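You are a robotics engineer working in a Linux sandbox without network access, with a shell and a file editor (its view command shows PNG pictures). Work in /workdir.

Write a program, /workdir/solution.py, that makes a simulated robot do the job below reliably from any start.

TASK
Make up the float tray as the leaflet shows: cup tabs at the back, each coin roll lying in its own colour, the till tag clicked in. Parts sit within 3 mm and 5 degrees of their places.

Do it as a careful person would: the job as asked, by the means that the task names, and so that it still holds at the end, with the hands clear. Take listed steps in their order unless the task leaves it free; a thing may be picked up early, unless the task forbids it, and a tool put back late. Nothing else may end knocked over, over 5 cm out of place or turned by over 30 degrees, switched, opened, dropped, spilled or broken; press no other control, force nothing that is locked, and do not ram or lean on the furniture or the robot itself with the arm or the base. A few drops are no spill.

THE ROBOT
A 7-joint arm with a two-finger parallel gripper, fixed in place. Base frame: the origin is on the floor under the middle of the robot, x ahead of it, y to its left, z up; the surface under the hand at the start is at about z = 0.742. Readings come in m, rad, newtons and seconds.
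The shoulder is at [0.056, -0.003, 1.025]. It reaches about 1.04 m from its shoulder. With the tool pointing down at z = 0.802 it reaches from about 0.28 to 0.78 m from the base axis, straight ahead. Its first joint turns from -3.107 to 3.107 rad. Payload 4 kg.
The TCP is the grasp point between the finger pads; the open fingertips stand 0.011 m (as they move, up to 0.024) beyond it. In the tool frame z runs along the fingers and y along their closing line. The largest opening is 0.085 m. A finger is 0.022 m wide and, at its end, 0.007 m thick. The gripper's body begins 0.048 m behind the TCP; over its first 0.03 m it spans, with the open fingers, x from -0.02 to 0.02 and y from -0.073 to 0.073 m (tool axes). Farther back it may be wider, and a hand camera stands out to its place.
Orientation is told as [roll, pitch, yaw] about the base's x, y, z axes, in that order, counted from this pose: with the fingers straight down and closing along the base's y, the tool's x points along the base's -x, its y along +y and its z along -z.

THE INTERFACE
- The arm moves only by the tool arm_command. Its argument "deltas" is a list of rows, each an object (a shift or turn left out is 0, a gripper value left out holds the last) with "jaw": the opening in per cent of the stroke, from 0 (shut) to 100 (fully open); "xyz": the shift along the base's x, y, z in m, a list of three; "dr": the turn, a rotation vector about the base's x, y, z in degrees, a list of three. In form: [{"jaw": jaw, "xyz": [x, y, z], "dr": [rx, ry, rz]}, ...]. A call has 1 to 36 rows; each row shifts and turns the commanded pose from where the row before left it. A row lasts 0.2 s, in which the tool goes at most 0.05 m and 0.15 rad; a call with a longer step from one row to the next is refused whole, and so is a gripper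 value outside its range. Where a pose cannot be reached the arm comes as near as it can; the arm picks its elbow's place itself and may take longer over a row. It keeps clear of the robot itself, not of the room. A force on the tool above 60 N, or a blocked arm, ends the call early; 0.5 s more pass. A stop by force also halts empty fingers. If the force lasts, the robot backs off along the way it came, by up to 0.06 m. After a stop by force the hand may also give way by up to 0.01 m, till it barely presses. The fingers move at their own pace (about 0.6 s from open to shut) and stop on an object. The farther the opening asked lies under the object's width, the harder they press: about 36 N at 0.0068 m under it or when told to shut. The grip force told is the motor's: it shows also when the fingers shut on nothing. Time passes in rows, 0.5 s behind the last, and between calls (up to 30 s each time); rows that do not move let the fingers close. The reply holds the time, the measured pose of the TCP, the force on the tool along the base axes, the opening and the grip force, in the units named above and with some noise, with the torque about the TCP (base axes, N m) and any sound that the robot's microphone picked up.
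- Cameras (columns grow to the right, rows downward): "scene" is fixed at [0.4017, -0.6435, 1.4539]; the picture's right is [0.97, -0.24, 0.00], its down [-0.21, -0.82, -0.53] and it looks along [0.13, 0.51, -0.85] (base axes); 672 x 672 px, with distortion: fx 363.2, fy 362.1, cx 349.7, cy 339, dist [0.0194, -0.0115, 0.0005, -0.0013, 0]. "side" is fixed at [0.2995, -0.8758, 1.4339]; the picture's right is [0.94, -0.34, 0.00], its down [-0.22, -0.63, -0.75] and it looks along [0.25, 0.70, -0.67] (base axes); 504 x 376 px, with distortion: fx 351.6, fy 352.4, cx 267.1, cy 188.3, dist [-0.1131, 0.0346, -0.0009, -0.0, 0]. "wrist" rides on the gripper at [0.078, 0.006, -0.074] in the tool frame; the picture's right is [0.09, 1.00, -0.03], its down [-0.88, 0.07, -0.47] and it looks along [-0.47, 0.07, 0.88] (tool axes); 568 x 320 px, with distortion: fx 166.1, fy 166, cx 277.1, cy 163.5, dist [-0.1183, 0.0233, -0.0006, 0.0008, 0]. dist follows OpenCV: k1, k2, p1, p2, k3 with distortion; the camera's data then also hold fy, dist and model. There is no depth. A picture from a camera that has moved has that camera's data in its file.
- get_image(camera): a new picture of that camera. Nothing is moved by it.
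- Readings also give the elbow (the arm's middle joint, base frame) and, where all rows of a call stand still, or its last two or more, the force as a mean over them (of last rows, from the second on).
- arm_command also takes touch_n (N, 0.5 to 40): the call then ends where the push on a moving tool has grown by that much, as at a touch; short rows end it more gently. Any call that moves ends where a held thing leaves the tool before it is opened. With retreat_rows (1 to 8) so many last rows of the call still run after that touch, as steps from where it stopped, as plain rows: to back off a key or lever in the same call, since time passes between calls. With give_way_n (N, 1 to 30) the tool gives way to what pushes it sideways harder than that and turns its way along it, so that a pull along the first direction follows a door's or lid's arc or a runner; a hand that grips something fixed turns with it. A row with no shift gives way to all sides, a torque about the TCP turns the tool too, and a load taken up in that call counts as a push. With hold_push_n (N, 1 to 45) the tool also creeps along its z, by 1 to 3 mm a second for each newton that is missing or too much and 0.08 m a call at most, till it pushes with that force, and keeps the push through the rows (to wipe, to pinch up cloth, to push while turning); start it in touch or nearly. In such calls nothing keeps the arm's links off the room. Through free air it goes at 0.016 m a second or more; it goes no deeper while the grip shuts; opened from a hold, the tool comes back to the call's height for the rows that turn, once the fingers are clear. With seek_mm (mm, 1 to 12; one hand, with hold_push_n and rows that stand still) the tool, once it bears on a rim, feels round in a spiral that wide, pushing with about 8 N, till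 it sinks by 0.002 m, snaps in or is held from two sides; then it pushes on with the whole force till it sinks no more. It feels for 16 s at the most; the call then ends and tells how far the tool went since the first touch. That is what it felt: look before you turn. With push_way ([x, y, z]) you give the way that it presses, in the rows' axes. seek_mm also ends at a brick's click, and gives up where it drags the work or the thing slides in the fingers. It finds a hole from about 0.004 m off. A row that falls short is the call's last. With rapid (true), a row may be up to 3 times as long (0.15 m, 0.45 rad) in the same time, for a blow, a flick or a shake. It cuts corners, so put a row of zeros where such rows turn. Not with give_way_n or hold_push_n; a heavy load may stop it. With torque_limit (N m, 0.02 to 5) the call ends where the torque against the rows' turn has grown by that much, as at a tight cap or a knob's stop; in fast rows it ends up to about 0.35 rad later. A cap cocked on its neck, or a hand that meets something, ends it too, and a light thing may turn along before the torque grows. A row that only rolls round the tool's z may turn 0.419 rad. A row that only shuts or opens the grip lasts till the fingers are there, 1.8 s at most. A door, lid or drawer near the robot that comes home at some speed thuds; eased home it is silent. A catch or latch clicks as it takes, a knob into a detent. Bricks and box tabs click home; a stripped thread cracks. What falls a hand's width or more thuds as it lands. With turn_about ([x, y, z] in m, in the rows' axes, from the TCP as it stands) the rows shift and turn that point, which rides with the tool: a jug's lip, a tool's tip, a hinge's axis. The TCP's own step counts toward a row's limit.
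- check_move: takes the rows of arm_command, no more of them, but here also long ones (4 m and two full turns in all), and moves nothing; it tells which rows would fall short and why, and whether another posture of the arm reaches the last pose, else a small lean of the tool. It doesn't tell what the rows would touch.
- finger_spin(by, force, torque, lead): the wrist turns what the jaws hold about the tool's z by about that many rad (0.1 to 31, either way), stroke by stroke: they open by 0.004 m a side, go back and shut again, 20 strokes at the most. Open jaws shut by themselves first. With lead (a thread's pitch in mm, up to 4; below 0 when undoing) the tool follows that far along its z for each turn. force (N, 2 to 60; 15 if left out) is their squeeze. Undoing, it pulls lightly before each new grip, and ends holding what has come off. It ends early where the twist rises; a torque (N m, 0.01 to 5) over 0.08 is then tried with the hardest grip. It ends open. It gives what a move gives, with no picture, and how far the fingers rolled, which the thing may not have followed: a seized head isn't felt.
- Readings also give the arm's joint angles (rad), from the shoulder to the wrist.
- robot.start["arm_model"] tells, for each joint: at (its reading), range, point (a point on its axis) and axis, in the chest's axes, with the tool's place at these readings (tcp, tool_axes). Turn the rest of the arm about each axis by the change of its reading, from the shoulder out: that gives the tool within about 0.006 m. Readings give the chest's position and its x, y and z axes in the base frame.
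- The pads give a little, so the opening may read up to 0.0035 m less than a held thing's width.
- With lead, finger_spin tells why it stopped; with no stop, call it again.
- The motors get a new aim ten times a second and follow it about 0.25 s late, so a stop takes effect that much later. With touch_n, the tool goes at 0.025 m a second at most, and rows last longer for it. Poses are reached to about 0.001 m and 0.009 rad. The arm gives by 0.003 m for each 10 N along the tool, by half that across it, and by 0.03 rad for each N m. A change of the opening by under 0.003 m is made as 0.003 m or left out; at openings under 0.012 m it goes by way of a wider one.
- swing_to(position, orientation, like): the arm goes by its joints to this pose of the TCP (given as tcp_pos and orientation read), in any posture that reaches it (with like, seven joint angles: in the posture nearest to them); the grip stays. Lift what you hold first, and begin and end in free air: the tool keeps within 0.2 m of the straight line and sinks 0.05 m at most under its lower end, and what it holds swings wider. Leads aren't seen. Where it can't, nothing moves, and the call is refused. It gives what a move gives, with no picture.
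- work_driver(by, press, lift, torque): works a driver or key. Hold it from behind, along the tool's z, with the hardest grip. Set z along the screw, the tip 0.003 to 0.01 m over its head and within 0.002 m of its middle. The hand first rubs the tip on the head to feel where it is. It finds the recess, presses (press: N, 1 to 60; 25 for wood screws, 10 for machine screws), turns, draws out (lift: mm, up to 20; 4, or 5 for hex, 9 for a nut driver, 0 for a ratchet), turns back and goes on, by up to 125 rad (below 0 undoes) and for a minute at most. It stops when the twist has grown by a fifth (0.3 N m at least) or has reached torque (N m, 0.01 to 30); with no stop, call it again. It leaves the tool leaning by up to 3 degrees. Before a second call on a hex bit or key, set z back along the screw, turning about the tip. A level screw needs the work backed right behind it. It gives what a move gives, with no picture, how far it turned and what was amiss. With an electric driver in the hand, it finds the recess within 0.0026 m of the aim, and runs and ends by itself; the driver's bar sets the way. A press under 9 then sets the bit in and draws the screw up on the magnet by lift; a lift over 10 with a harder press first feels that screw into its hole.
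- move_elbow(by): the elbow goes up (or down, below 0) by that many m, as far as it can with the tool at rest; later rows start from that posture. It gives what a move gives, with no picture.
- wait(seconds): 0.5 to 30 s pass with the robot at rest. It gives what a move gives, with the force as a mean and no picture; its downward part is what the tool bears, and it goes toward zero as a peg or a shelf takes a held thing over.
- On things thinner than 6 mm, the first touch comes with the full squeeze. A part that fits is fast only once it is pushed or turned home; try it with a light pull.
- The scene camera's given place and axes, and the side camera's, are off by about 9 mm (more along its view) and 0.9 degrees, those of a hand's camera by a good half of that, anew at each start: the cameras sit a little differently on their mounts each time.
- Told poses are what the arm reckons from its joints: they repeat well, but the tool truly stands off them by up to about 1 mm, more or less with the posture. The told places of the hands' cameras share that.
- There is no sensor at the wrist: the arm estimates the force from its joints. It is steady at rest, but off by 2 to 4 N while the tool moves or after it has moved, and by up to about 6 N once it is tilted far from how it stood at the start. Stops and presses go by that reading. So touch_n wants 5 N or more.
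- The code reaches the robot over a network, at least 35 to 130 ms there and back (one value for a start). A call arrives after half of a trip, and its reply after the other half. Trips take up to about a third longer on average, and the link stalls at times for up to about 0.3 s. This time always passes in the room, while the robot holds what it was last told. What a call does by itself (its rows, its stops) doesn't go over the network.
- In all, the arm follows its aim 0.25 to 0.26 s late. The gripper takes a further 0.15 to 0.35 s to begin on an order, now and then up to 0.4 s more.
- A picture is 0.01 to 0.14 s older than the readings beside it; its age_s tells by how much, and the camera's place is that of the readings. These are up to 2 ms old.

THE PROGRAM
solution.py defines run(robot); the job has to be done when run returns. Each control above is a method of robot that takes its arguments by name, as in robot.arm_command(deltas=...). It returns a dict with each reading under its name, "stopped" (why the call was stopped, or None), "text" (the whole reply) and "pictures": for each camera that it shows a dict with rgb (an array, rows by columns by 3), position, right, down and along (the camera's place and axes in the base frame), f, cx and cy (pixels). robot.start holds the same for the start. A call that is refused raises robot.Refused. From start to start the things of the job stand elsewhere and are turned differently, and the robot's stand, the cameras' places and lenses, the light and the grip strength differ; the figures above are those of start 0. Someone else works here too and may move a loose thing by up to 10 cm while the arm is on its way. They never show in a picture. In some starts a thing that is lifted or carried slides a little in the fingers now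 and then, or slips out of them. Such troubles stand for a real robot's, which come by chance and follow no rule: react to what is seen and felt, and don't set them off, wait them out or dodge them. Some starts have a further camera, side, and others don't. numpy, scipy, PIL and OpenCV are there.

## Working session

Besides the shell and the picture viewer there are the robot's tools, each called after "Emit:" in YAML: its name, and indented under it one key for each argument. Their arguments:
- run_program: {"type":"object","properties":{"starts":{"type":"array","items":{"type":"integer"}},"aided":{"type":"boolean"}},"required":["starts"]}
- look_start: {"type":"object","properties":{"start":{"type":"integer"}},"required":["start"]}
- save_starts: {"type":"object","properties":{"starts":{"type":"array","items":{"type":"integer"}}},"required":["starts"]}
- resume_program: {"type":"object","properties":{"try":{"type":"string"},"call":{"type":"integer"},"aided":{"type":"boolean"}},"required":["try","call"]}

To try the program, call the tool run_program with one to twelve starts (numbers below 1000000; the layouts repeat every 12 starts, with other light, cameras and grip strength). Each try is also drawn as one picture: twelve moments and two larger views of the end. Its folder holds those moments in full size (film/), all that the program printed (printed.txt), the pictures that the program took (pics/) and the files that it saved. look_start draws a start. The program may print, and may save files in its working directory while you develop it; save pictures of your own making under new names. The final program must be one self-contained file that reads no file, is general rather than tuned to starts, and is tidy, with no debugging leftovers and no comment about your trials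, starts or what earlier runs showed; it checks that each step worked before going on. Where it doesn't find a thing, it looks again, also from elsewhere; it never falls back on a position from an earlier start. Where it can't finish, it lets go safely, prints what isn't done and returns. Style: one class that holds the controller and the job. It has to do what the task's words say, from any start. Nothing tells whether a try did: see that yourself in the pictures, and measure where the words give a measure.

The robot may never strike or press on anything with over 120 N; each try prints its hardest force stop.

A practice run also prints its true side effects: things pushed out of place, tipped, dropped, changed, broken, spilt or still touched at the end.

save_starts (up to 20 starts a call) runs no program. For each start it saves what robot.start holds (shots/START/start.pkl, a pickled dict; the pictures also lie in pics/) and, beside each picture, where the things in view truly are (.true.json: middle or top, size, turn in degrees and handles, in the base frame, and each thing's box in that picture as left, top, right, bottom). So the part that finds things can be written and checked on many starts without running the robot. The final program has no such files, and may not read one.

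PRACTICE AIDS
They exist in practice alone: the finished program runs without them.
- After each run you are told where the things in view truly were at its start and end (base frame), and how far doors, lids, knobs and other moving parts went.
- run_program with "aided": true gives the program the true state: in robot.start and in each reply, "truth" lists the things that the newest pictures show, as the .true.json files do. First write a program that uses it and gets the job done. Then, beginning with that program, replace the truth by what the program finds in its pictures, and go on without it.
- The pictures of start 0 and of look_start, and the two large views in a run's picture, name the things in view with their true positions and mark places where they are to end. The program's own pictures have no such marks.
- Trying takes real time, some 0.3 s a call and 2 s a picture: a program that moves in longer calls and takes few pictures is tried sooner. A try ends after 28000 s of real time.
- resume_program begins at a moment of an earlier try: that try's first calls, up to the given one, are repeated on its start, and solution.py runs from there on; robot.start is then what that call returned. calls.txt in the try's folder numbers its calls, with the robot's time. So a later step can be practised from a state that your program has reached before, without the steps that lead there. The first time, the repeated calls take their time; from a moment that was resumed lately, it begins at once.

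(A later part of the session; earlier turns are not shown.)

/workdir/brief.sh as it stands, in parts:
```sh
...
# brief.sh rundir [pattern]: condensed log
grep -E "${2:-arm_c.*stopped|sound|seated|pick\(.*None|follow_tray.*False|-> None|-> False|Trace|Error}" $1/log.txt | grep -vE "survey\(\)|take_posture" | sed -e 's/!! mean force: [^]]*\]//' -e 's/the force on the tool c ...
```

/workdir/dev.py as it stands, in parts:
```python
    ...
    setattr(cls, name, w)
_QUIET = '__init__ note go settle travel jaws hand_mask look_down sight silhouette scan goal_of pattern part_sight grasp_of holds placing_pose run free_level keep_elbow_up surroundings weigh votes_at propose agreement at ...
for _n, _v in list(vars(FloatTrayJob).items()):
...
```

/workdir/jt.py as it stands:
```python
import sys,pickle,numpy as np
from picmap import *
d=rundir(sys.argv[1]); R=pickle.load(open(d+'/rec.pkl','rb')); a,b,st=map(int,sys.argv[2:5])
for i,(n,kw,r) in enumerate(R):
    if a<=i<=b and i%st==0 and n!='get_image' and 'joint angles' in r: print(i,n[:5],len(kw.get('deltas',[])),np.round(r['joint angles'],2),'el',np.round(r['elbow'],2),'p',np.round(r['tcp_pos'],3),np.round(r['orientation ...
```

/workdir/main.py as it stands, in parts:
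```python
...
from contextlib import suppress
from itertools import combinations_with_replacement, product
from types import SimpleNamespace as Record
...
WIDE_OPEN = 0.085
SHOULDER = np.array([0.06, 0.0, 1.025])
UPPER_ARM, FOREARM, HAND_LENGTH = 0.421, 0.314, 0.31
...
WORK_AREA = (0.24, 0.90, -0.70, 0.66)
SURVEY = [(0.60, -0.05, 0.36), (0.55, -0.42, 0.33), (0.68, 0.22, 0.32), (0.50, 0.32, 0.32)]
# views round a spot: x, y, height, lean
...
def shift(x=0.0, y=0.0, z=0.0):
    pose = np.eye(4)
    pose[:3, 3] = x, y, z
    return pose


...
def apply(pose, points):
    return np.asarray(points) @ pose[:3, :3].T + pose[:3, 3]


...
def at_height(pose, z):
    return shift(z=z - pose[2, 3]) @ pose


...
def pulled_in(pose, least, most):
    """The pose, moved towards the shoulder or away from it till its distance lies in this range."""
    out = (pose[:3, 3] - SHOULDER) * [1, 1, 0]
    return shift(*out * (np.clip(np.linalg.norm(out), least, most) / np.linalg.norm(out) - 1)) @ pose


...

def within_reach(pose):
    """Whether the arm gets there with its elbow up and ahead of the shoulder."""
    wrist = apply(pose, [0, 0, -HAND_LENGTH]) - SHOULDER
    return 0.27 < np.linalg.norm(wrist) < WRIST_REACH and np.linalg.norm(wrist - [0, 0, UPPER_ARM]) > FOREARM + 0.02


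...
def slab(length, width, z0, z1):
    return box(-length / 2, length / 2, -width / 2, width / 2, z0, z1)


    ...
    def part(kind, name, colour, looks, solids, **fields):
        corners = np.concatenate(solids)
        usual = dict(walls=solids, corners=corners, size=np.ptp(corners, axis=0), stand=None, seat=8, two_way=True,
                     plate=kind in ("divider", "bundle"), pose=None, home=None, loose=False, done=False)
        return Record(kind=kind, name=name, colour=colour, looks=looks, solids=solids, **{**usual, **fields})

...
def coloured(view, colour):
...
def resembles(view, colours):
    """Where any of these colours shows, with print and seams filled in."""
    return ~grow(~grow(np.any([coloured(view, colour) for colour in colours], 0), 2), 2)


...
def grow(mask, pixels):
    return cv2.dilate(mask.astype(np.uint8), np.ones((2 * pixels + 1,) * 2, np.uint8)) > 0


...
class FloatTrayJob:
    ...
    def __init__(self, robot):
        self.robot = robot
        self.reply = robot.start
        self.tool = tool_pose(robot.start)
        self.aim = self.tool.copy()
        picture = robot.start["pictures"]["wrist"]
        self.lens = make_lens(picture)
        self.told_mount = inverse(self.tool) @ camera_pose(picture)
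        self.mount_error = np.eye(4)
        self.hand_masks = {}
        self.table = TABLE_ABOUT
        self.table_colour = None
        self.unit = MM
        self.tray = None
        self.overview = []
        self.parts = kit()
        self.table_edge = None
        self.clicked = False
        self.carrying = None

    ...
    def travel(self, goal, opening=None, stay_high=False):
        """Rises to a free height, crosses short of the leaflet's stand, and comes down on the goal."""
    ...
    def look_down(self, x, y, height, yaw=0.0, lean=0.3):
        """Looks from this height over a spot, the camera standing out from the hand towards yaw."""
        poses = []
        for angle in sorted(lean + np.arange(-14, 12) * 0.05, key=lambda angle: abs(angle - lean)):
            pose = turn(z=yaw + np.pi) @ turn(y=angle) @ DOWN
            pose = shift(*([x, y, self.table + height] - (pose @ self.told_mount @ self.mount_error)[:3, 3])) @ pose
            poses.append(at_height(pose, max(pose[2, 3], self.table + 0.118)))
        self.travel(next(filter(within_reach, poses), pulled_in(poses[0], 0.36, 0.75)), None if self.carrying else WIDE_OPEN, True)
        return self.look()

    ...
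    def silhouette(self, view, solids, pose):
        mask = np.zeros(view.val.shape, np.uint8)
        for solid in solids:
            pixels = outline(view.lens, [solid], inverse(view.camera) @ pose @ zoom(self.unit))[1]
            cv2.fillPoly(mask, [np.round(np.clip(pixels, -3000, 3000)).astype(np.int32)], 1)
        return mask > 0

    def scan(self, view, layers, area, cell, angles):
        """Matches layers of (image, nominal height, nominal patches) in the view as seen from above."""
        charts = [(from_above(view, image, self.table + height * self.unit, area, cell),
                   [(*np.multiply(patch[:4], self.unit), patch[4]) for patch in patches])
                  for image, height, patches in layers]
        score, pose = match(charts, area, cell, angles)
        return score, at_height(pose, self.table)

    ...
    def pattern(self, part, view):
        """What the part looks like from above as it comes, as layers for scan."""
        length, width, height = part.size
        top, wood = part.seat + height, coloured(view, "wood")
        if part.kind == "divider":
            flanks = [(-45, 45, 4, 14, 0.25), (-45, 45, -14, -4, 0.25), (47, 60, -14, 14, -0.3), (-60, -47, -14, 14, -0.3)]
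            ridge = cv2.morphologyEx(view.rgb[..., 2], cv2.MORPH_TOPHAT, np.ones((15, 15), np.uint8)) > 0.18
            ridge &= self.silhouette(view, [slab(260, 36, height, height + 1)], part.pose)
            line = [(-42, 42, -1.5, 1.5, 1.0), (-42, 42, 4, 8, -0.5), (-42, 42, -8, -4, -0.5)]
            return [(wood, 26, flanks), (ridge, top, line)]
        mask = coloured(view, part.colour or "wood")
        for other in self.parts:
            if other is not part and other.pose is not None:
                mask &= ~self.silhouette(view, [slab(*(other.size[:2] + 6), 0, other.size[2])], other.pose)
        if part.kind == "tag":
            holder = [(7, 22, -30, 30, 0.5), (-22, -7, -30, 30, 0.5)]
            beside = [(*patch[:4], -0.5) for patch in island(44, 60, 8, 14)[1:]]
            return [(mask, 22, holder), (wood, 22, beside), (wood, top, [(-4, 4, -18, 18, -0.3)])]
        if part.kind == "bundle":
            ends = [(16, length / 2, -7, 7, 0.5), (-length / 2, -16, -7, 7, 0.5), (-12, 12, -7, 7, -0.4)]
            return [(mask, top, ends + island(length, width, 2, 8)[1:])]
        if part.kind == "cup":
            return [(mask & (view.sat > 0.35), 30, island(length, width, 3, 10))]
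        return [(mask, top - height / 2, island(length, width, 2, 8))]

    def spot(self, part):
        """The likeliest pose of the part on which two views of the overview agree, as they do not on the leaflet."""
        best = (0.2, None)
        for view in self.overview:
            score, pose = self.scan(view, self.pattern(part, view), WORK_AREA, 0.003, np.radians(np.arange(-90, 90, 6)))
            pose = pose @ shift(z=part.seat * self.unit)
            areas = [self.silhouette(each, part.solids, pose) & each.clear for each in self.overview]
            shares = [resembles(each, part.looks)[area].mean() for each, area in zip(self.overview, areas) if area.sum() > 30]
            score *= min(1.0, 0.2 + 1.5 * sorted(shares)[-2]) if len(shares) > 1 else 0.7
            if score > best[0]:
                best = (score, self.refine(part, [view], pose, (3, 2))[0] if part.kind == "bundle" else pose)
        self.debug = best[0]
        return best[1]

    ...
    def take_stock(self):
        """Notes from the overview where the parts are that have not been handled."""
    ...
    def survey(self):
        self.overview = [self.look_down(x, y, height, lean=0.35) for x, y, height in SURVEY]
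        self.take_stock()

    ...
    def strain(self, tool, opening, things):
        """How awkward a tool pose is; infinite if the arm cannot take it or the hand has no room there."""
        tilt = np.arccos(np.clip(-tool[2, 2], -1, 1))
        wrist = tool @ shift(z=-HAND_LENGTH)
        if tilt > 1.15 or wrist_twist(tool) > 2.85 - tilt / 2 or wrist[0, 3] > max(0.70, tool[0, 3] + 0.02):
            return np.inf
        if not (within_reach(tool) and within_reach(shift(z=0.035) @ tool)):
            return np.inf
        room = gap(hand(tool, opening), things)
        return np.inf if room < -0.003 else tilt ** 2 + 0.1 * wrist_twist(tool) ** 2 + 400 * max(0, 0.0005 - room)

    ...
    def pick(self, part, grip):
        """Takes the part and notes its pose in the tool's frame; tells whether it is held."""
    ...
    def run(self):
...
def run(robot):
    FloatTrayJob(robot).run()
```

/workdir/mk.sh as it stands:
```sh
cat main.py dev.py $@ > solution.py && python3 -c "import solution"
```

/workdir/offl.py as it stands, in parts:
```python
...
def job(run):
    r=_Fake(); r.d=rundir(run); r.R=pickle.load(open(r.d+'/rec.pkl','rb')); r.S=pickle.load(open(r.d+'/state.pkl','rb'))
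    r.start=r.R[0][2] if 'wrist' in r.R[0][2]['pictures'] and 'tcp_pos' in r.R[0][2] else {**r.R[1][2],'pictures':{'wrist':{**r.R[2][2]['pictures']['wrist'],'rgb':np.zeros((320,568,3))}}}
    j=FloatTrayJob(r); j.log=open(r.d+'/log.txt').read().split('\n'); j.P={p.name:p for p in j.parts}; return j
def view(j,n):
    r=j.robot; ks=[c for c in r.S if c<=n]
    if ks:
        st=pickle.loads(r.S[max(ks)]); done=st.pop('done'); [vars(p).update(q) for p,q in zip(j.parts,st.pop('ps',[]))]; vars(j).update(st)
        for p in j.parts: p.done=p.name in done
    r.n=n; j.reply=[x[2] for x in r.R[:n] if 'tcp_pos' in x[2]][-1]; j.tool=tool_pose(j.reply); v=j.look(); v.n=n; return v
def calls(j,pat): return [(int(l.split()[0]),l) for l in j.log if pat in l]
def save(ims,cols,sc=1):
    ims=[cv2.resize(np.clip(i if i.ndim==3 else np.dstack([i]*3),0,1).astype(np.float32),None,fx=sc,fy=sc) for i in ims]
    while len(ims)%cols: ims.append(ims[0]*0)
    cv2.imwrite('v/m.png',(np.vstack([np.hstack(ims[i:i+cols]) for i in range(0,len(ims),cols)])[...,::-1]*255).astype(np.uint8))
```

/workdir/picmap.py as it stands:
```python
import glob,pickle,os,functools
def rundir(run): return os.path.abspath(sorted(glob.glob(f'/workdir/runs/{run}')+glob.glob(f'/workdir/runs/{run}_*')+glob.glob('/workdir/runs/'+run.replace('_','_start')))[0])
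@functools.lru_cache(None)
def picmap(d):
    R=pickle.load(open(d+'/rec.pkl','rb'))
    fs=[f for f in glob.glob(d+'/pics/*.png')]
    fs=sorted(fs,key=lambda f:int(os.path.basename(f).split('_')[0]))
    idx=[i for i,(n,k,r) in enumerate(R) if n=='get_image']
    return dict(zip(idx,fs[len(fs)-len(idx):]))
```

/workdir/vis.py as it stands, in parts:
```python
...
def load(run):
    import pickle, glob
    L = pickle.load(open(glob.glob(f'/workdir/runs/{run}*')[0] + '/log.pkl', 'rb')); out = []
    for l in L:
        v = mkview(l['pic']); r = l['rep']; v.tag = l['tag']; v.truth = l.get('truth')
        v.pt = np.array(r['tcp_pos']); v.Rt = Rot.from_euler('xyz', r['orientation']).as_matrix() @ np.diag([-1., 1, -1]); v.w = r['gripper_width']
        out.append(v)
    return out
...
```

```bash
cd /workdir && cat > ttag.py <<'E'
import sys,time,warnings; warnings.simplefilter('ignore')
from offl import *
from multiprocessing import Pool
def one(s):
    j=job(f'011_{s}'); D=pickle.load(open(j.robot.d+'/drops.pkl','rb')); j.overview=[view(j,n) for n in D[0]['overview']]
    for p,(a,b) in zip(j.parts,pickle.load(open(f'{j.robot.d}/stock.pkl','rb'))): p.pose,p.home=a,b
    p=j.parts[-1]; L=calls(j,' pick(till'); xy=np.array([float(x) for x in L[0][1].split('<')[1].split()[:2]])/1000 if L else np.zeros(2)
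    out=[]
    for v in j.overview:
        sc,pose=j.scan(v,j.pattern(p,v),WORK_AREA,0.003,np.radians(np.arange(-90,90,6))); out.append('%.2f%s'%(sc,'*' if np.linalg.norm(pose[:2,3]-xy)<.015 else str(np.round(pose[:2,3],2))))
    q=j.spot(p)
    return '%d %s %s -> %s %.2f'%(s,xy,' '.join(out),q is not None and np.round(q[:2,3]-xy,3),j.debug)
print('\n'.join(Pool(2).map(one,range(12))))
E
OMP_NUM_THREADS=1 python3 ttag.py
```

```text
0 [ 0.6185 -0.4379] 0.75[ 0.62 -0.42] 0.82* 0.44[ 0.61 -0.37] 0.14[ 0.51 -0.09] -> [-0.001 -0.001] 0.49
1 [ 0.6855 -0.3362] 0.89* 0.63* 0.42[ 0.82 -0.12] 0.34[0.68 0.37] -> [-0.004  0.008] 0.62
2 [ 0.6271 -0.5853] 0.46[ 0.76 -0.36] 0.66* 0.30[0.8  0.21] 0.01[ 0.49 -0.12] -> [-0.     0.002] 0.46
3 [ 0.6096 -0.3304] 0.91* 0.88* 0.34[0.53 0.02] 0.28[0.52 0.  ] -> [-0.001  0.011] 0.39
4 [ 0.7328 -0.4117] 0.84* 0.64* 0.41[ 0.7 -0.3] 0.24[ 0.71 -0.06] -> [-0.004  0.009] 0.62
5 [ 0.671  -0.3797] 0.79[ 0.67 -0.36] 0.71* 0.42[ 0.43 -0.26] 0.18[ 0.52 -0.08] -> [-0.002 -0.002] 0.58
6 [ 0.7985 -0.3971] 0.55[ 0.76 -0.3 ] 0.64[ 0.78 -0.4 ] 0.29[ 0.82 -0.11] 0.27[0.72 0.44] -> [0.023 0.291] 0.29
7 [ 0.6636 -0.4539] 0.74[ 0.66 -0.44] 0.62* 0.38[ 0.86 -0.22] 0.32[0.74 0.31] -> [0.197 0.234] 0.38
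8 [ 0.6367 -0.3478] 0.76* 0.90* 0.43[ 0.76 -0.21] 0.33[ 0.45 -0.18] -> [-0.001 -0.001] 0.46
9 [ 0.6014 -0.4428] 0.87* 0.82* 0.43[ 0.8  -0.22] 0.21[ 0.6  -0.14] -> False 0.20
10 [ 0.7205 -0.2541] 0.87* 0.63* 0.73[ 0.71 -0.23] 0.24[0.52 0.02] -> [-0.003  0.01 ] 0.69
11 [ 0.6697 -0.4634] 0.83[ 0.67 -0.45] 0.73* 0.41[ 0.85 -0.2 ] 0.29[ 0.51 -0.09] -> [-0.004  0.015] 0.29
```

```bash
cd /workdir && python3 - <<'E'
s=open('main.py').read()
def rep(a,b):
    global s
    assert a in s,a; s=s.replace(a,b)
rep('''            pose = pose @ shift(z=part.seat * self.unit)
            areas = [self.silhouette(each, part.solids, pose) & each.clear for each in self.overview]
            shares = [resembles(each, part.looks)[area].mean() for each, area in zip(self.overview, areas) if area.sum() > 30]
            score *= min(1.0, 0.2 + 1.5 * sorted(shares)[-2]) if len(shares) > 1 else 0.7
''','''            pose = pose @ shift(z=part.seat * self.unit)
            areas = [self.silhouette(each, solids, pose) & each.clear for each in self.overview]
            shares = [resembles(each, looks)[area].mean() for each, area in zip(self.overview, areas) if area.sum() > 30]
            score *= min(1.0, 0.2 + 1.5 * sorted(shares)[-2]) if len(shares) > 1 else 0.8
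''')
rep('''        best = (0.2, None)
        for view in self.overview:
''','''        best = (0.2, None)
        solids, looks = (part.solids, part.looks) if part.colour else ([part.stand - [0, 0, part.seat]], ("wood",))
        for view in self.overview:
''')
rep('''                mask &= ~self.silhouette(view, [slab(*(other.size[:2] + 6), 0, other.size[2])], other.pose)
''','''                mask &= ~self.silhouette(view, [slab(*(other.size[:2] + 6), 0, other.size[2])], other.pose)
            if part.kind == "tag" and other.kind in ("roll", "bundle", "divider") and other.home is not None:
                mask &= ~self.silhouette(view, [other.stand * 1.1], at_height(other.home, self.table))
''')
open('main.py','w').write(s)
E
OMP_NUM_THREADS=1 python3 ttag.py | sed 's/.*->//' | tr '\n' ';'; rm runs/011_*/stock.pkl; sh mk.sh
```

```text
 [-0.001 -0.001] 0.82; [-0.004  0.008] 0.80; [-0.     0.002] 0.66; [-0.001  0.011] 0.91; [-0.004  0.009] 0.83; [-0.002 -0.002] 0.71; [-0.015  0.   ] 0.42; [-0.004  0.018] 0.65; [-0.001 -0.001] 0.90; [0.005 0.013] 0.85; [-0.003  0.01 ] 0.87; [-0.004  0.015] 0.79;
```

Emit:
run_program:
  starts: [7,9,6,12]

```text
start 7: the program ran to its end; ended at 923 s after 550 calls; force stops 0; side effects: none; picture: runs/012_start7/film.png
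truly, at the start (base frame, m): float tray middle [0.542, -0.054, 0.758], turned -98.0 degrees; two pound coin cup middle [0.661, 0.37, 0.76], turned 75.0 degrees; two pound coin roll middle [0.758, 0.32, 0.756], turned -92.0 degrees; one pound coin cup middle [0.532, 0.395, 0.76], turned -89.0 degrees; one pound coin roll middle [0.746, 0.085, 0.754], turned -91.0 degrees; fifty pence coin cup middle [0.591, 0.146, 0.76], turned 87.0 degrees; fifty pence coin roll middle [0.751, 0.132, 0.756], turned -92.0 degrees; twenty pence coin cup middle [0.625, 0.242, 0.76], turned 70.0 degrees; twenty pence coin roll middle [0.752, 0.178, 0.753], turned 88.0 degrees; ten pence coin cup middle [0.524, 0.3, 0.76], turned 82.0 degrees; ten pence coin roll middle [0.748, 0.273, 0.754], turned -91.0 degrees; two pence coin cup middle [0.42, 0.2, 0.76], turned -114.0 degrees; two pence coin roll middle [0.754, 0.226, 0.755], turned -92.0 degrees; five pound note bundle middle [0.526, -0.396, 0.776], turned -20.0 degrees; ten pound note bundle middle [0.574, -0.263, 0.778], turned -20.0 degrees; twenty pound note bundle middle [0.501, -0.462, 0.78], turned -20.0 degrees
truly, at the end (base frame, m): float tray middle [0.542, -0.054, 0.758], turned -98.0 degrees; two pound coin cup middle [0.607, 0.059, 0.765], turned -98.0 degrees; two pound coin roll middle [0.607, 0.058, 0.758], turned -98.0 degrees; one pound coin cup middle [0.598, -0.003, 0.765], turned -98.0 degrees; one pound coin roll middle [0.597, -0.003, 0.756], turned -98.0 degrees; fifty pence coin cup middle [0.589, -0.064, 0.765], turned -98.0 degrees; fifty pence coin roll middle [0.589, -0.064, 0.758], turned -99.0 degrees; twenty pence coin cup middle [0.525, 0.069, 0.765], turned -98.0 degrees; twenty pence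 coin roll middle [0.526, 0.071, 0.755], turned 81.0 degrees; ten pence coin cup middle [0.517, 0.009, 0.765], turned -98.0 degrees; ten pence coin roll middle [0.515, 0.01, 0.756], turned -98.0 degrees; two pence coin cup middle [0.507, -0.053, 0.765], turned -98.0 degrees; two pence coin roll middle [0.507, -0.053, 0.757], turned -97.0 degrees; five pound note bundle middle [0.543, -0.104, 0.773], turned -8.0 degrees; ten pound note bundle middle [0.539, -0.132, 0.775], turned -8.0 degrees; twenty pound note bundle middle [0.535, -0.162, 0.777], turned -8.0 degrees
The float tray is made up.

start 9: the program ran to its end; ended at 183 s after 95 calls; force stops 0; side effects: none; picture: runs/012_start9/film.png
truly, at the start (base frame, m): float tray middle [0.562, -0.128, 0.759], turned -104.0 degrees; two pound coin cup middle [0.544, 0.197, 0.762], turned -87.0 degrees; two pound coin roll middle [0.771, 0.138, 0.759], turned 88.0 degrees; one pound coin cup middle [0.444, 0.134, 0.762], turned -91.0 degrees; one pound coin roll middle [0.77, 0.09, 0.755], turned -92.0 degrees; fifty pence coin cup middle [0.679, 0.185, 0.762], turned -111.0 degrees; fifty pence coin roll middle [0.777, 0.326, 0.758], turned -92.0 degrees; twenty pence coin cup middle [0.655, 0.29, 0.762], turned 106.0 degrees; twenty pence coin roll middle [0.773, 0.185, 0.754], turned 88.0 degrees; ten pence coin cup middle [0.508, 0.327, 0.762], turned -64.0 degrees; ten pence coin roll middle [0.775, 0.279, 0.756], turned -92.0 degrees; two pence coin cup middle [0.638, 0.113, 0.762], turned 77.0 degrees; two pence coin roll middle [0.774, 0.232, 0.757], turned 88.0 degrees; five pound note bundle middle [0.435, -0.481, 0.778], turned -8.0 degrees; ten pound note bundle middle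 [0.456, -0.336, 0.78], turned -8.0 degrees; twenty pound note bundle middle [0.424, -0.554, 0.783], turned -8.0 degrees
truly, at the end (base frame, m): float tray middle [0.562, -0.128, 0.759], turned -104.0 degrees; two pound coin cup middle [0.544, 0.197, 0.762], turned -87.0 degrees; two pound coin roll middle [0.771, 0.138, 0.759], turned 88.0 degrees; one pound coin cup middle [0.444, 0.134, 0.762], turned -91.0 degrees; one pound coin roll middle [0.77, 0.09, 0.755], turned -92.0 degrees; fifty pence coin cup middle [0.679, 0.185, 0.762], turned -111.0 degrees; fifty pence coin roll middle [0.777, 0.326, 0.758], turned -92.0 degrees; twenty pence coin cup middle [0.655, 0.29, 0.762], turned 106.0 degrees; twenty pence coin roll middle [0.773, 0.185, 0.754], turned 88.0 degrees; ten pence coin cup middle [0.508, 0.327, 0.762], turned -64.0 degrees; ten pence coin roll middle [0.775, 0.279, 0.756], turned -92.0 degrees; two pence coin cup middle [0.638, 0.113, 0.762], turned 77.0 degrees; two pence coin roll middle [0.774, 0.232, 0.757], turned 88.0 degrees; five pound note bundle middle [0.435, -0.481, 0.778], turned -8.0 degrees; ten pound note bundle middle [0.456, -0.336, 0.78], turned -8.0 degrees; twenty pound note bundle middle [0.424, -0.554, 0.783], turned -8.0 degrees
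Stopped early: TypeError('catching classes that do not inherit from BaseException is not allowed')
line 1553, in run
    try: globals().get('_experiment', FloatTrayJob.run)(job)
         ~~~~~~~~~~~~~~~~~~~~~~~~~~~~~~~~~~~~~~~~~~~~~~^^^^^
  File "solution.py", line 1473, in run
    self.make_up_tray()
    ~~~~~~~~~~~~~~~~~^^
  File "solution.py", line 1467, in make_up_tray
    self.fit(part)
    ~~~~~~~~^^^^^^
  File "solution.py", line 1519, in w
    except FloatTrayJob.Slipped:
        _log('SLIPPED in %s(%s) %s' % (name, ' '.join(map(_f, a)), _f(getattr(a[0], 'pose', '')) if a else '')); _save(self); raise
TypeError: catching classes that do not inherit from BaseException is not allowed

start 6: the program ran to its end; ended at 495 s after 292 calls; force stops 0; side effects: none; picture: runs/012_start6/film.png
truly, at the start (base frame, m): float tray middle [0.549, -0.011, 0.773], turned -81.0 degrees; two pound coin cup middle [0.587, 0.39, 0.776], turned -71.0 degrees; two pound coin roll middle [0.716, 0.338, 0.772], turned 82.0 degrees; one pound coin cup middle [0.579, 0.217, 0.776], turned -78.0 degrees; one pound coin roll middle [0.702, 0.186, 0.769], turned -97.0 degrees; fifty pence coin cup middle [0.35, 0.349, 0.776], turned 144.0 degrees; fifty pence coin roll middle [0.742, 0.436, 0.772], turned 81.0 degrees; twenty pence coin cup middle [0.483, 0.308, 0.776], turned -92.0 degrees; twenty pence coin roll middle [0.708, 0.289, 0.768], turned 81.0 degrees; ten pence coin cup middle [0.614, 0.31, 0.776], turned 98.0 degrees; ten pence coin roll middle [0.726, 0.387, 0.77], turned -98.0 degrees; two pence coin cup middle [0.464, 0.208, 0.776], turned -76.0 degrees; two pence coin roll middle [0.7, 0.237, 0.771], turned 81.0 degrees; five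 pound note bundle middle [0.521, -0.379, 0.793], turned -13.0 degrees; ten pound note bundle middle [0.554, -0.232, 0.795], turned -13.0 degrees; twenty pound note bundle middle [0.504, -0.453, 0.797], turned -13.0 degrees
truly, at the end (base frame, m): float tray middle [0.549, -0.011, 0.773], turned -81.0 degrees; two pound coin cup middle [0.581, 0.122, 0.781], turned -81.0 degrees; two pound coin roll middle [0.716, 0.338, 0.772], turned 82.0 degrees; one pound coin cup middle [0.591, 0.057, 0.781], turned -81.0 degrees; one pound coin roll middle [0.702, 0.186, 0.769], turned -97.0 degrees; fifty pence coin cup middle [0.601, -0.009, 0.781], turned -81.0 degrees; fifty pence coin roll middle [0.742, 0.436, 0.772], turned 81.0 degrees; twenty pence coin cup middle [0.493, 0.11, 0.781], turned -82.0 degrees; twenty pence coin roll middle [0.708, 0.289, 0.768], turned 81.0 degrees; ten pence coin cup middle [0.592, 0.31, 0.776], turned 79.0 degrees; ten pence coin roll middle [0.726, 0.387, 0.77], turned -98.0 degrees; two pence coin cup middle [0.464, 0.208, 0.776], turned -76.0 degrees; two pence coin roll middle [0.7, 0.237, 0.771], turned 81.0 degrees; five pound note bundle middle [0.566, -0.063, 0.789], turned 9.0 degrees; ten pound note bundle middle [0.57, -0.093, 0.792], turned 9.0 degrees; twenty pound note bundle middle [0.575, -0.124, 0.794], turned 9.0 degrees
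Stopped early: TypeError('catching classes that do not inherit from BaseException is not allowed')
line 1553, in run
    try: globals().get('_experiment', FloatTrayJob.run)(job)
         ~~~~~~~~~~~~~~~~~~~~~~~~~~~~~~~~~~~~~~~~~~~~~~^^^^^
  File "solution.py", line 1473, in run
    self.make_up_tray()
    ~~~~~~~~~~~~~~~~~^^
  File "solution.py", line 1467, in make_up_tray
    self.fit(part)
    ~~~~~~~~^^^^^^
  File "solution.py", line 1519, in w
    except FloatTrayJob.Slipped:
        _log('SLIPPED in %s(%s) %s' % (name, ' '.join(map(_f, a)), _f(getattr(a[0], 'pose', '')) if a else '')); _save(self); raise
TypeError: catching classes that do not inherit from BaseException is not allowed

start 12: the program ran to its end; ended at 305 s after 162 calls; force stops 0; side effects: none; picture: runs/012_start12/film.png
truly, at the start (base frame, m): float tray middle [0.55, -0.121, 0.765], turned -111.0 degrees; two pound coin cup middle [0.704, 0.3, 0.767], turned 92.0 degrees; two pound coin roll middle [0.774, 0.026, 0.765], turned -100.0 degrees; one pound coin cup middle [0.485, 0.114, 0.767], turned -83.0 degrees; one pound coin roll middle [0.764, -0.021, 0.762], turned -100.0 degrees; fifty pence coin cup middle [0.677, 0.089, 0.767], turned 86.0 degrees; fifty pence coin roll middle [0.805, 0.215, 0.764], turned 80.0 degrees; twenty pence coin cup middle [0.691, 0.17, 0.767], turned -91.0 degrees; twenty pence coin roll middle [0.781, 0.074, 0.761], turned 80.0 degrees; ten pence coin cup middle [0.47, 0.209, 0.767], turned -71.0 degrees; ten pence coin roll middle [0.797, 0.168, 0.762], turned -100.0 degrees; two pence coin cup middle [0.531, 0.343, 0.767], turned -113.0 degrees; two pence coin roll middle [0.79, 0.12, 0.763], turned -100.0 degrees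; five pound note bundle middle [0.425, -0.487, 0.783], turned -11.0 degrees; ten pound note bundle middle [0.452, -0.346, 0.785], turned -11.0 degrees; twenty pound note bundle middle [0.412, -0.557, 0.787], turned -11.0 degrees
truly, at the end (base frame, m): float tray middle [0.55, -0.121, 0.765], turned -111.0 degrees; two pound coin cup middle [0.704, 0.3, 0.767], turned 92.0 degrees; two pound coin roll middle [0.774, 0.026, 0.765], turned -100.0 degrees; one pound coin cup middle [0.485, 0.114, 0.767], turned -83.0 degrees; one pound coin roll middle [0.764, -0.021, 0.762], turned -100.0 degrees; fifty pence coin cup middle [0.677, 0.089, 0.767], turned 86.0 degrees; fifty pence coin roll middle [0.805, 0.215, 0.764], turned 80.0 degrees; twenty pence coin cup middle [0.691, 0.17, 0.767], turned -91.0 degrees; twenty pence coin roll middle [0.781, 0.074, 0.761], turned 80.0 degrees; ten pence coin cup middle [0.47, 0.209, 0.767], turned -71.0 degrees; ten pence coin roll middle [0.797, 0.168, 0.762], turned -100.0 degrees; two pence coin cup middle [0.531, 0.343, 0.767], turned -113.0 degrees; two pence coin roll middle [0.79, 0.12, 0.763], turned -100.0 degrees; five pound note bundle middle [0.539, -0.171, 0.78], turned -21.0 degrees; ten pound note bundle middle [0.53, -0.197, 0.782], turned -21.0 degrees; twenty pound note bundle middle [0.412, -0.557, 0.787], turned -11.0 degrees
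Stopped early: TypeError('catching classes that do not inherit from BaseException is not allowed')
line 1553, in run
    try: globals().get('_experiment', FloatTrayJob.run)(job)
         ~~~~~~~~~~~~~~~~~~~~~~~~~~~~~~~~~~~~~~~~~~~~~~^^^^^
  File "solution.py", line 1473, in run
    self.make_up_tray()
    ~~~~~~~~~~~~~~~~~^^
  File "solution.py", line 1467, in make_up_tray
    self.fit(part)
    ~~~~~~~~^^^^^^
  File "solution.py", line 1519, in w
    except FloatTrayJob.Slipped:
        _log('SLIPPED in %s(%s) %s' % (name, ' '.join(map(_f, a)), _f(getattr(a[0], 'pose', '')) if a else '')); _save(self); raise
TypeError: catching classes that do not inherit from BaseException is not allowed
```

```bash
cd /workdir && sed -i "s/_QUIET = '__init__ /_QUIET = 'Slipped __init__ /" dev.py && for s in 9 6 12; do grep -B5 -m1 Traceback runs/012_start$s/log.txt | cut -c1-260 | sed 's/  */ /g'; grep -m2 -E "^[A-Za-z.]*(Error|Slipped)" runs/012_start$s/log.txt; done; python3 tab.py 012_7
```

```text
 84 169.3 inspect(divider 3) -> False DBG 0.6859
 95 183.0 align [v86 v88 v90 v92 v95] x=[-0.1 -0.6 -0. 0. -0. 2.6] share=0.09 n=30
 95 183.0 refine(divider 3 [v86 v88 v90 v92 v95] <438.1 -444.9 744.3|0.0 0.0 -8.1> [3 2]) -> [<437.9 -445.5 744.3|0.0 -0.0 -8.0> 0.09036] 
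 95 183.0 align [v86 v88 v90 v92 v95] x=[-0. 0.8 -0. -0. -0. 20.8] share=0.08 n=17
 95 183.0 refine(divider 3 [v86 v88 v90 v92 v95] <490.2 -462.5 744.3|0.0 0.0 66.0> [3 2]) -> [<489.4 -462.2 744.3|-0.0 -0.0 67.2> 0.07763] 
 95 183.0 Traceback (most recent call last):
ValueError: setting an array element with a sequence. The requested array has an inhomogeneous shape after 1 dimensions. The detected shape was (2,) + inhomogeneous part.
TypeError: catching classes that do not inherit from BaseException is not allowed
 286 484.8 refine(blue cup [v281 v283 v286] <613.4 310.4 749.0|0.0 -0.0 -171.7> [3 2]) -> [<613.6 310.4 748.8|0.0 -0.0 -171.6> 0.7444] 
 289 490.3 * arm_c [7] p=[0.575, 0.3042, 0.809] F=[-0.7, 0.2, -0.2] w=0.0175 g=0.0 
 290 491.6 * arm_c [] p=[0.5752, 0.3043, 0.8103] F=[-0.3, 0.3, -0.1] w=0.0044 g=44.5 !! mean force: [-0.46, 0.33, -0.43]
 291 493.1 pick(blue cup {entry=<39.1 0.0 61.5|0.0 0.0 90.0> final=<39.1 0.0 61.5|0.0 0.0 90.0> held=<0.0 39.1 61.5|0.0 0.0 90.0> width=0.004288 opening=0.01729 shut=0 effort=0 rest=None}) -> True 
 292 494.6 * arm_c [] p=[0.5757, 0.3047, 0.8833] F=[-0.7, -1.1, -0.7] w=0.0 g=38.2 !! stopped in row 5: the held thing left the tool; the commanded pose is now the measured one
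 292 494.6 Traceback (most recent call last):
TypeError: exceptions must derive from BaseException
TypeError: catching classes that do not inherit from BaseException is not allowed
 152 280.1 survey() -> None 
 152 280.1 spot(violet bundle) -> None DBG 0.2
 162 304.7 align [v154] x=[-0.5 -0.3 -0. -0. 0. 0.1] share=0.86 n=168
 162 304.7 tray_shift(v154) -> [-0.0005 -0.0003 -0. -0. 0. 0.0001] 
 162 304.7 follow_tray(v154) -> True 
 162 304.7 Traceback (most recent call last):
ValueError: setting an array element with a sequence. The requested array has an inhomogeneous shape after 1 dimensions. The detected shape was (2,) + inhomogeneous part.
TypeError: catching classes that do not inherit from BaseException is not allowed
== 012_7
divider1   SURVEY24 end.4 H39[-.2 .3 .0 p-0 s.29] T.66/147 sh-.1 T.66/138 S48[-.0 -1.0 y.0 s.86]
divider2   end-1.0 H62[.1 .6 .0 p-0 s.36] T.65/130 sh.3 T.63/126 S71[-.0 -.7 y-.3 s.85]
divider3   end-.1 H86[.1 .5 .0 p-0 s.37] T.62/110 sh-.0 T.68/135 S95[-.0 -.4 y-.2 s.79]
tealbundl  T.71/119 H109[1.9 .8 .5 p-9 s.72] T.40/72 sh.3 T.68/139 S118[-.6 .0 y-.1 s.49]
brownbund  H130[1.5 .8 -.3 p3 s.76] T.40/71 sh.0 T.67/132 S139[-.4 .5 y-.2 s.51]
violetbun  H151[.4 1.0 .7 p3 s.78] T.55/87 sh.1 T.67/133 S159[-.5 .8 y-.4 s.57]
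pinkbundl  H171[-.3 .9 1.2 p18 s.70] T.54/76 sh-.2 T.78/133 S179[-1.2 -.2 y.5 s.41]
purplecup  T.78/110 SURVEY189 H205[-1.1 .2 1.5 p-6 s.64] T.49/54 sh-.0 T.65/91 S214[-.5 -.8 y.9 s.66]
redcup     H230[-.8 .1 .7 p-2 s.56] T.60/79 sh.5 T.52/57 S239[-.7 1.0 y-.7 s.70]
yellowcup  H254[.4 -.4 5.4 p6 s.52] T.60/55 sh2.8 T.60/65 S263[-1.1 .3 y-.5 s.72]
greencup   H277[-1.2 .1 1.8 p19 s.67] T.76/41 sh.6 T.78/94 S285[-.9 -1.4 y-.2 s.78]
bluecup    H300[-1.4 .3 .7 p7 s.65] T.95/56 sh-.3 T.82/64 S309[-1.2 -2.0 y-.1 s.67] H318[.5 .0 .9 p-10 s.62] T.83/50 sh-.5 T.79/62 S326[-.1 1.2 y-1.1 s.78]
orangecup  REACH329 REACH334 H345[1.1 .2 1.7 p-15 s.69] T.91/30 sh-1.0 T.64/54 S353[-1.2 .5 y.3 s.68]
purplerol  T.81/39 SURVEY363 T.51/41 sh-1.2 T.54/34 S387[-1.8 -5.0 y.9 s.73] T.60/47 S396[1.2 -.2 y-1.8 s.53]
redroll    T.71/65 sh.3 T.73/33 S419[-1.0 -.9 y-1.1 s.83]
yellowrol  T.62/61 sh.6 T.72/44 S442[-1.0 .6 y-1.9 s.67]
greenroll  T.70/21 sh.8 T.82/56 S466[-.2 -.3 y-.5 s.60]
blueroll   T.72/28 sh-1.1 T.78/46 S490[-1.5 .6 y-1.1 s.56]
orangerol  T.73/38 sh-.1 T.85/57 S513[-.7 .5 y-.5 s.56]
tilltag    T.82/40 SURVEY523 REACH524 H539[-.2 .1 -.0 p-0 s.80] T.85/52 sh.7  snap
```

```bash
cd /workdir && grep -B4 -m1 "^ValueError" runs/012_start9/log.txt | cut -c1-200; for s in 7 9 12; do echo == $s; grep -E "spot\(.*bundle|inspect\((div|viol)" runs/012_start$s/log.txt | sed 's/  */ /g; s/|-\?0.0 -\?0.0 /|/' | cut -c1-110 | head -16; done; grep -h "out of reach" runs/012_*/log.txt | sed 's/  */ /g' | cut -c1-330 | head -5
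```

```text
                  ~~~~~~~~~~~~~~^^^^^^^^^^^^^^^^^^^
  File "solution.py", line 1527, in w
    for v in a[1]: _ST['ov'].setdefault(v.n, {})['rec'] = (outline(v.lens, a[0].solids, inverse(v.camera) @ r @ zoom(self.unit), 5)[1], None)
                                                                                        ~~~~~~~~~~~~~~~~~~^~~
ValueError: setting an array element with a sequence. The requested array has an inhomogeneous shape after 1 dimensions. The detected shape was (2,) + inhomogeneous part.
== 7
 24 43.1 spot(teal bundle) -> <525.4 -396.0 744.1|-20.3> DBG 0.8527
 24 43.1 spot(brown bundle) -> <572.3 -260.7 744.0|-20.1> DBG 0.8277
 24 43.1 spot(violet bundle) -> <501.1 -461.6 744.0|-20.4> DBG 0.8398
 24 43.1 spot(pink bundle) -> <549.1 -329.3 744.0|-21.0> DBG 0.8668
 26 59.3 inspect(divider 1) -> True DBG [1.455 0.9686]
 50 96.0 inspect(divider 2) -> True DBG [1.429 0.9488]
 73 132.1 inspect(divider 3) -> True DBG [1.4 0.9405]
 141 237.2 inspect(violet bundle) -> True DBG [0.8408 0.8945]
== 9
 24 44.1 spot(teal bundle) -> <436.1 -481.5 744.3|-8.1> DBG 0.8242
 24 44.1 spot(brown bundle) -> <456.3 -336.0 744.3|-8.0> DBG 0.847
 24 44.1 spot(violet bundle) -> <474.0 -589.0 744.3|66.0> DBG 0.2652
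 24 44.1 spot(pink bundle) -> <446.4 -408.9 744.3|-8.0> DBG 0.8205
 26 61.0 inspect(divider 1) -> True DBG [1.397 0.9698]
 49 96.8 inspect(divider 2) -> True DBG [1.422 0.9564]
 72 133.8 inspect(divider 3) -> False DBG 0.6001
 81 150.8 spot(teal bundle) -> <434.5 -481.7 744.3|-7.7> DBG 0.8537
 81 150.8 spot(brown bundle) -> <455.9 -336.4 744.3|-7.9> DBG 0.7577
 81 150.8 spot(violet bundle) -> <441.0 -514.0 744.3|18.0> DBG 0.2347
 81 150.8 spot(pink bundle) -> <445.7 -409.1 744.3|-8.0> DBG 0.7495
 84 169.3 inspect(divider 3) -> False DBG 0.6859
== 12
 24 44.9 spot(teal bundle) -> <425.0 -486.7 750.1|-10.3> DBG 0.7313
 24 44.9 spot(brown bundle) -> <452.5 -345.9 750.2|-10.3> DBG 0.7842
 24 44.9 spot(violet bundle) -> None DBG 0.2
 24 44.9 spot(pink bundle) -> <438.8 -416.8 750.2|-10.6> DBG 0.8505
 26 62.0 inspect(divider 1) -> True DBG [1.407 0.9772]
 49 99.7 inspect(divider 2) -> True DBG [1.41 0.9623]
 73 139.3 inspect(divider 3) -> True DBG [1.385 0.959]
 136 243.1 inspect(violet bundle) -> False 
 144 256.4 spot(violet bundle) -> None DBG 0.2
 144 256.4 spot(pink bundle) -> <439.1 -417.2 750.2|-10.6> DBG 0.7924
 144 256.4 inspect(violet bundle) -> False 
 152 280.1 spot(pink bundle) -> <438.8 -416.9 750.2|-10.4> DBG 0.8024
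 152 280.1 spot(violet bundle) -> None DBG 0.2
 329 570.9 * move_ [0.3] p=[0.4245, 0.1496, 0.8543] F=[1.1, -0.7, -1.1] w=0.0851 g=0.1 !! out of reach, approached as far as the arm can: row 1
 334 579.6 * move_ [0.3] p=[0.396, 0.2184, 0.8559] F=[-0.2, 1.2, -1.0] w=0.0851 g=0.0 !! out of reach, approached as far as the arm can: row 1
 524 878.7 * move_ [0.3] p=[0.4514, 0.3269, 0.9544] F=[-0.9, 0.6, -2.4] w=0.0851 g=0.1 !! out of reach, approached as far as the arm can: row 1
 73 136.2 * move_ [0.3] p=[0.5096, -0.4171, 0.8549] F=[0.2, -0.5, 0.0] w=0.0847 g=0.1 !! out of reach, approached as far as the arm can: row 1
```

```bash
cd /workdir && sed -i "s/inverse(v.camera) @ r @ zoom/inverse(v.camera) @ r[0] @ zoom/" dev.py && python3 - <<'E'
s=open('main.py').read()
def rep(a,b):
    global s
    assert a in s,a; s=s.replace(a,b)
rep('''            score *= min(1.0, 0.2 + 1.5 * sorted(shares)[-2]) if len(shares) > 1 else 0.8
''','''            score *= min(1.0, 0.5 + sorted(shares)[-2]) if len(shares) > 1 else 0.8
''')
rep('''        solids, looks = (part.solids, part.looks) if part.colour else ([part.stand - [0, 0, part.seat]], ("wood",))
''','''        solids = [np.maximum(solid, [-np.inf, -np.inf, part.plate * (part.size[2] - 8)]) for solid in part.solids]
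        solids, looks = (solids, part.looks) if part.colour else ([part.stand - [0, 0, part.seat]], ("wood",))
''')
rep("            if score > best[0]:\n                best = (score, self.refine","            self.cands.append((score,pose)) #DEV\n            if score > best[0]:\n                best = (score, self.refine")
open('main.py','w').write(s)
E
cat > tspot.py <<'E'
import sys,time,warnings,json,glob; warnings.simplefilter('ignore')
from offl import *
from multiprocessing import Pool
N={'two pound coin':'purple','one pound coin':'red','fifty pence coin':'yellow','twenty pence coin':'green','ten pence coin':'blue','two pence coin':'orange','five pound note':'teal','ten pound note':'brown','twenty pound note':'violet'}
def one(run):
    j=job(run); s=int(run.split('_')[1]); n=calls(j,'survey()')[0][0]; ns=sorted(k for k in picmap(j.robot.d) if k<=n)[-4:]; j.overview=[view(j,n) for n in ns]
    for p in j.parts: p.pose=p.home=None
    T={N[t['name'].rsplit(' ',1)[0]]+' '+t['name'].split()[-1]:t['centre'][:2] for f in glob.glob(f'shots/{s%12}/**/*.true.json',recursive=True) for t in json.load(open(f)) if t['name'].rsplit(' ',1)[0] in N}
    sp=j.spot; out=[]
    def spot(p):
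        j.cands=[]; r=sp(p)
        if p.name in T:
            g=max([0]+[c for c,q in j.cands if np.linalg.norm(q[:2,3]-T[p.name])<.02]); b=max([0.2]+[c for c,q in j.cands if np.linalg.norm(q[:2,3]-T[p.name])>.04])
            if g<b+.25: out.append('%s %.2f/%.2f'%(p.name,g,b))
        return r
    j.spot=spot; j.take_stock(); return run+' '+'; '.join(out)
print('\n'.join(Pool(2).map(one,sys.argv[1:] or [f'011_{s}' for s in range(12)]+['012_9','012_12'])))
E
OMP_NUM_THREADS=1 python3 tspot.py; python3 jt.py 012_7 10 545 22 | cut -c1-110
```

```text
44 arm_c 1 [-0.13  0.73  0.19  1.67 -0.19  0.75  0.27] el [ 0.34 -0.04  1.34] p [ 0.54  -0.119  0.798] [-0.   
66 arm_c 5 [-0.2   0.74  0.16  1.64 -0.16  0.77  0.3 ] el [ 0.34 -0.06  1.33] p [ 0.538 -0.148  0.8  ] [0. 0. 
88 arm_c 5 [-0.28  0.67  0.13  1.6  -0.1   0.88  0.3 ] el [ 0.31 -0.08  1.35] p [ 0.533 -0.176  0.846] [0. 0. 
110 arm_c 5 [-0.11  0.57  0.17  1.6  -0.11  0.97  0.18] el [ 0.29 -0.03  1.38] p [ 0.541 -0.104  0.892] [0.   
132 arm_c 5 [-0.18  0.59  0.16  1.56 -0.1   1.01  0.22] el [ 0.29 -0.05  1.37] p [ 0.538 -0.133  0.894] [ 0.  
154 arm_c 23 [-0.28  0.69  0.07  1.61 -0.05  0.86  0.24] el [ 0.32 -0.08  1.35] p [ 0.535 -0.162  0.832] [ 0. 
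176 arm_c 6 [-0.35  0.68  0.05  1.54 -0.03  0.94  0.27] el [ 0.31 -0.1   1.35] p [ 0.532 -0.19   0.851] [ 0.  
198 arm_c 5 [ 0.51  1.13 -0.26  0.73  0.25  1.3   0.6 ] el [0.39 0.18 1.21] p [0.625 0.38  0.816] [ 0.    0.  
220 arm_c 6 [ 0.52  0.99 -0.36  0.94  0.31  1.25  0.76] el [0.37 0.17 1.26] p [0.568 0.396 0.854] [ 0.    0.  
242 arm_c 6 [ 0.92  0.51  0.56  2.22  0.08 -0.01 -0.6 ] el [0.19 0.16 1.39] p [0.514 0.155 0.855] [0.   0.55 3
264 arm_c 12 [ 0.79  0.72  0.32  1.54  0.04  0.72 -0.91] el [0.26 0.19 1.34] p [0.572 0.269 0.854] [0.   0.3  
286 arm_c 10 [ 0.98  0.6   0.29  1.78  0.12  0.59 -0.95] el [0.2  0.19 1.37] p [0.468 0.312 0.854] [0.   0.29 
308 arm_c 16 [ 0.2   0.38  0.13  2.2   0.08  0.28 -0.3 ] el [0.22 0.03 1.42] p [0.474 0.021 0.854] [0.   0.3  
330 arm_c 20 [ 1.91  0.76  1.18  2.22 -0.36  0.45 -1.02] el [-0.03  0.28  1.33] p [0.353 0.238 0.854] [0.   0.
352 arm_c 16 [ 0.12  0.37  0.28  2.24 -0.42  0.26  0.38] el [0.21 0.01 1.42] p [ 0.465 -0.04   0.854] [-0.01  
374 arm_c 4 [ 0.56  1.25  0.42  0.5  -0.32  1.25 -0.41] el [0.4  0.21 1.16] p [0.754 0.32  0.807] [0.  0.2 3.1
418 arm_c 7 [ 0.33  0.52  0.38  1.95 -0.34  0.42  0.12] el [0.26 0.06 1.39] p [0.556 0.01  0.854] [0.  0.3 3. 
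440 arm_c 5 [ 0.11  0.73  0.4   1.49 -0.32  0.99  0.24] el [0.34 0.02 1.34] p [ 0.588 -0.064  0.855] [-0.    0
462 arm_c 1 [ 0.42  0.72  0.42  1.77 -0.42  0.74  0.09] el [0.32 0.11 1.34] p [0.524 0.07  0.794] [-0.01  0.  
506 arm_c 10 [ 0.19  0.67  0.45  1.89 -0.47  0.64  0.41] el [0.32 0.04 1.35] p [ 0.506 -0.052  0.799] [0.   0.
528 arm_c 6 [-0.56  1.16  0.38  0.54 -0.36  1.32  0.06] el [ 0.39 -0.21  1.19] p [ 0.658 -0.449  0.855] [-0.  multiprocessing.pool.RemoteTraceback: 
"""
Traceback (most recent call last):
  File "/workdir/tspot.py", line 8, in one
    T={N[t['name'].rsplit(' ',1)[0]]+' '+t['name'].split()[-1]:t['centre'][:2] for f in glob.glob(f'shots/{s%12}/**/*.true.json',recursive=True) for t in json.load(open(f)) if t['name'].rsplit(' ',1)[0] in N}
                                                                                                                                                                                ~^^^^^^^^
TypeError: string indices must be integers, not 'str'
"""

The above exception was the direct cause of the following exception:

Traceback (most recent call last):
  File "/workdir/tspot.py", line 17, in <module>
    print('\n'.join(Pool(2).map(one,sys.argv[1:] or [f'011_{s}' for s in range(12)]+['012_9','012_12'])))
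                    ~~~~~~~~~~~^^^^^^^^^^^^^^^^^^^^^^^^^^^^^^^^^^^^^^^^^^^^^^^^^^^^^^^^^^^^^^^^^^^^^^^^
TypeError: string indices must be integers, not 'str'
```

```bash
cd /workdir && python3 - <<'E'
s=open('main.py').read()
def rep(a,b):
    global s
    assert a in s,a; s=s.replace(a,b)
rep('''def within_reach(pose):''','''def wrist_bend(pose):
    """How much more steeply than the forearm the tool points down; the wrist is singular at zero."""
    wrist = apply(pose, [0, 0, -HAND_LENGTH]) - SHOULDER
    span, out = np.linalg.norm(wrist), wrist[:2] / np.linalg.norm(wrist[:2])
    dip = np.arccos(np.clip((FOREARM ** 2 + span ** 2 - UPPER_ARM ** 2) / (2 * FOREARM * span), -1, 1))
    return np.arcsin(wrist[2] / span) - dip - np.arctan2(pose[2, 2], pose[:2, 2] @ out)


def within_reach(pose):''')
rep('''        self.travel(next(filter(within_reach, poses), pulled_in(poses[0], 0.36, 0.75)), None if self.carrying else WIDE_OPEN, True)
''','''        easy = (pose for pose in poses if within_reach(pose) and wrist_bend(pose) > 0.25)
        self.travel(next(easy, pulled_in(poses[0], 0.40, 0.75)), None if self.carrying else WIDE_OPEN, stay_high=True)
''')
rep("        if not (within_reach(tool) and within_reach(shift(z=0.035) @ tool)):","        if not (within_reach(tool) and within_reach(shift(z=0.035) @ tool) and wrist_bend(tool) < 1.9):")
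open('main.py','w').write(s)
E
sed -i "s/for t in json.load(open(f)) if/for t in (lambda d: d['things'] if isinstance(d,dict) else d)(json.load(open(f))) if/" tspot.py; OMP_NUM_THREADS=1 python3 tspot.py
```

```text
011_0 
011_1 
011_2 red cup 0.97/0.83; violet bundle 0.00/0.33
011_3 red roll 0.43/0.20; green roll 0.42/0.24
011_4 
011_5 
011_6 
011_7 
011_8 green cup 0.00/0.20
011_9 violet bundle 0.00/0.23
011_10 purple roll 0.44/0.20
011_11 
012_9 violet bundle 0.00/0.31
012_12 violet bundle 0.00/0.24
```

```bash
cd /workdir && python3 - <<'E'
from offl import *
ims=[]
for run,i,c in (('012_12',1,'violet'),('012_9',1,'violet'),('011_2',1,'violet'),('011_8',3,'green')):
    j=job(run); n=calls(j,'survey()')[0][0]; ns=sorted(k for k in picmap(j.robot.d) if k<=n)[-4:]; v=view(j,ns[i])
    m=coloured(v,c); im=np.clip(v.rgb*.7,0,1); im[grow(m,1)&~m]=(1,0,0); ims.append(im); print(v.lens.f)
save(ims,4,.7)
E
```

```text
[176.5 177.5]
[191.8 192. ]
[173.6 173.2]
[171.5 171.3]
```

View /workdir/v/m.png

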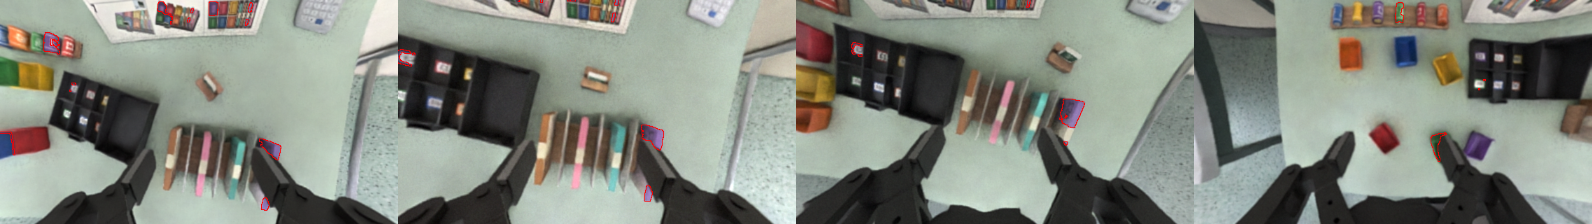

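```bash
cd /workdir && python3 - <<'E'
s=open('main.py').read()
def rep(a,b):
    global s
    assert a in s,a; s=s.replace(a,b)
rep("SURVEY = [(0.60, -0.05, 0.36), (0.55, -0.42, 0.33), (0.68, 0.22, 0.32), (0.50, 0.32, 0.32)]",
'''SURVEY = [(0.60, -0.05, 0.36), (0.58, -0.36, 0.33), (0.40, -0.48, 0.32), (0.38, 0.25, 0.30), (0.55, 0.36, 0.32),
          (0.67, 0.18, 0.32)]''')
rep('''        self.overview = [self.look_down(x, y, height, lean=0.35) for x, y, height in SURVEY]
''','''        """Looks over the whole table, each time from other places than the time before."""
        aside = next(self.sidesteps)
        self.overview = [self.look_down(x, y + aside, height, lean=0.35) for x, y, height in SURVEY]
''')
rep("        self.overview = []\n","        self.overview = []\n        self.sidesteps = cycle((0, 0.04, -0.04))\n")
rep("combinations_with_replacement, product","combinations_with_replacement, cycle, product")
rep("            self.cands.append((score,pose)) #DEV\n","")
rep("        best = (0.2, None)\n","        best = (0.35 if part.plate else 0.25, None)\n")
open('main.py','w').write(s)
E
cat > q.py <<'E'

# quiet: nothing
E
sh mk.sh
```

```text
(no output)
```

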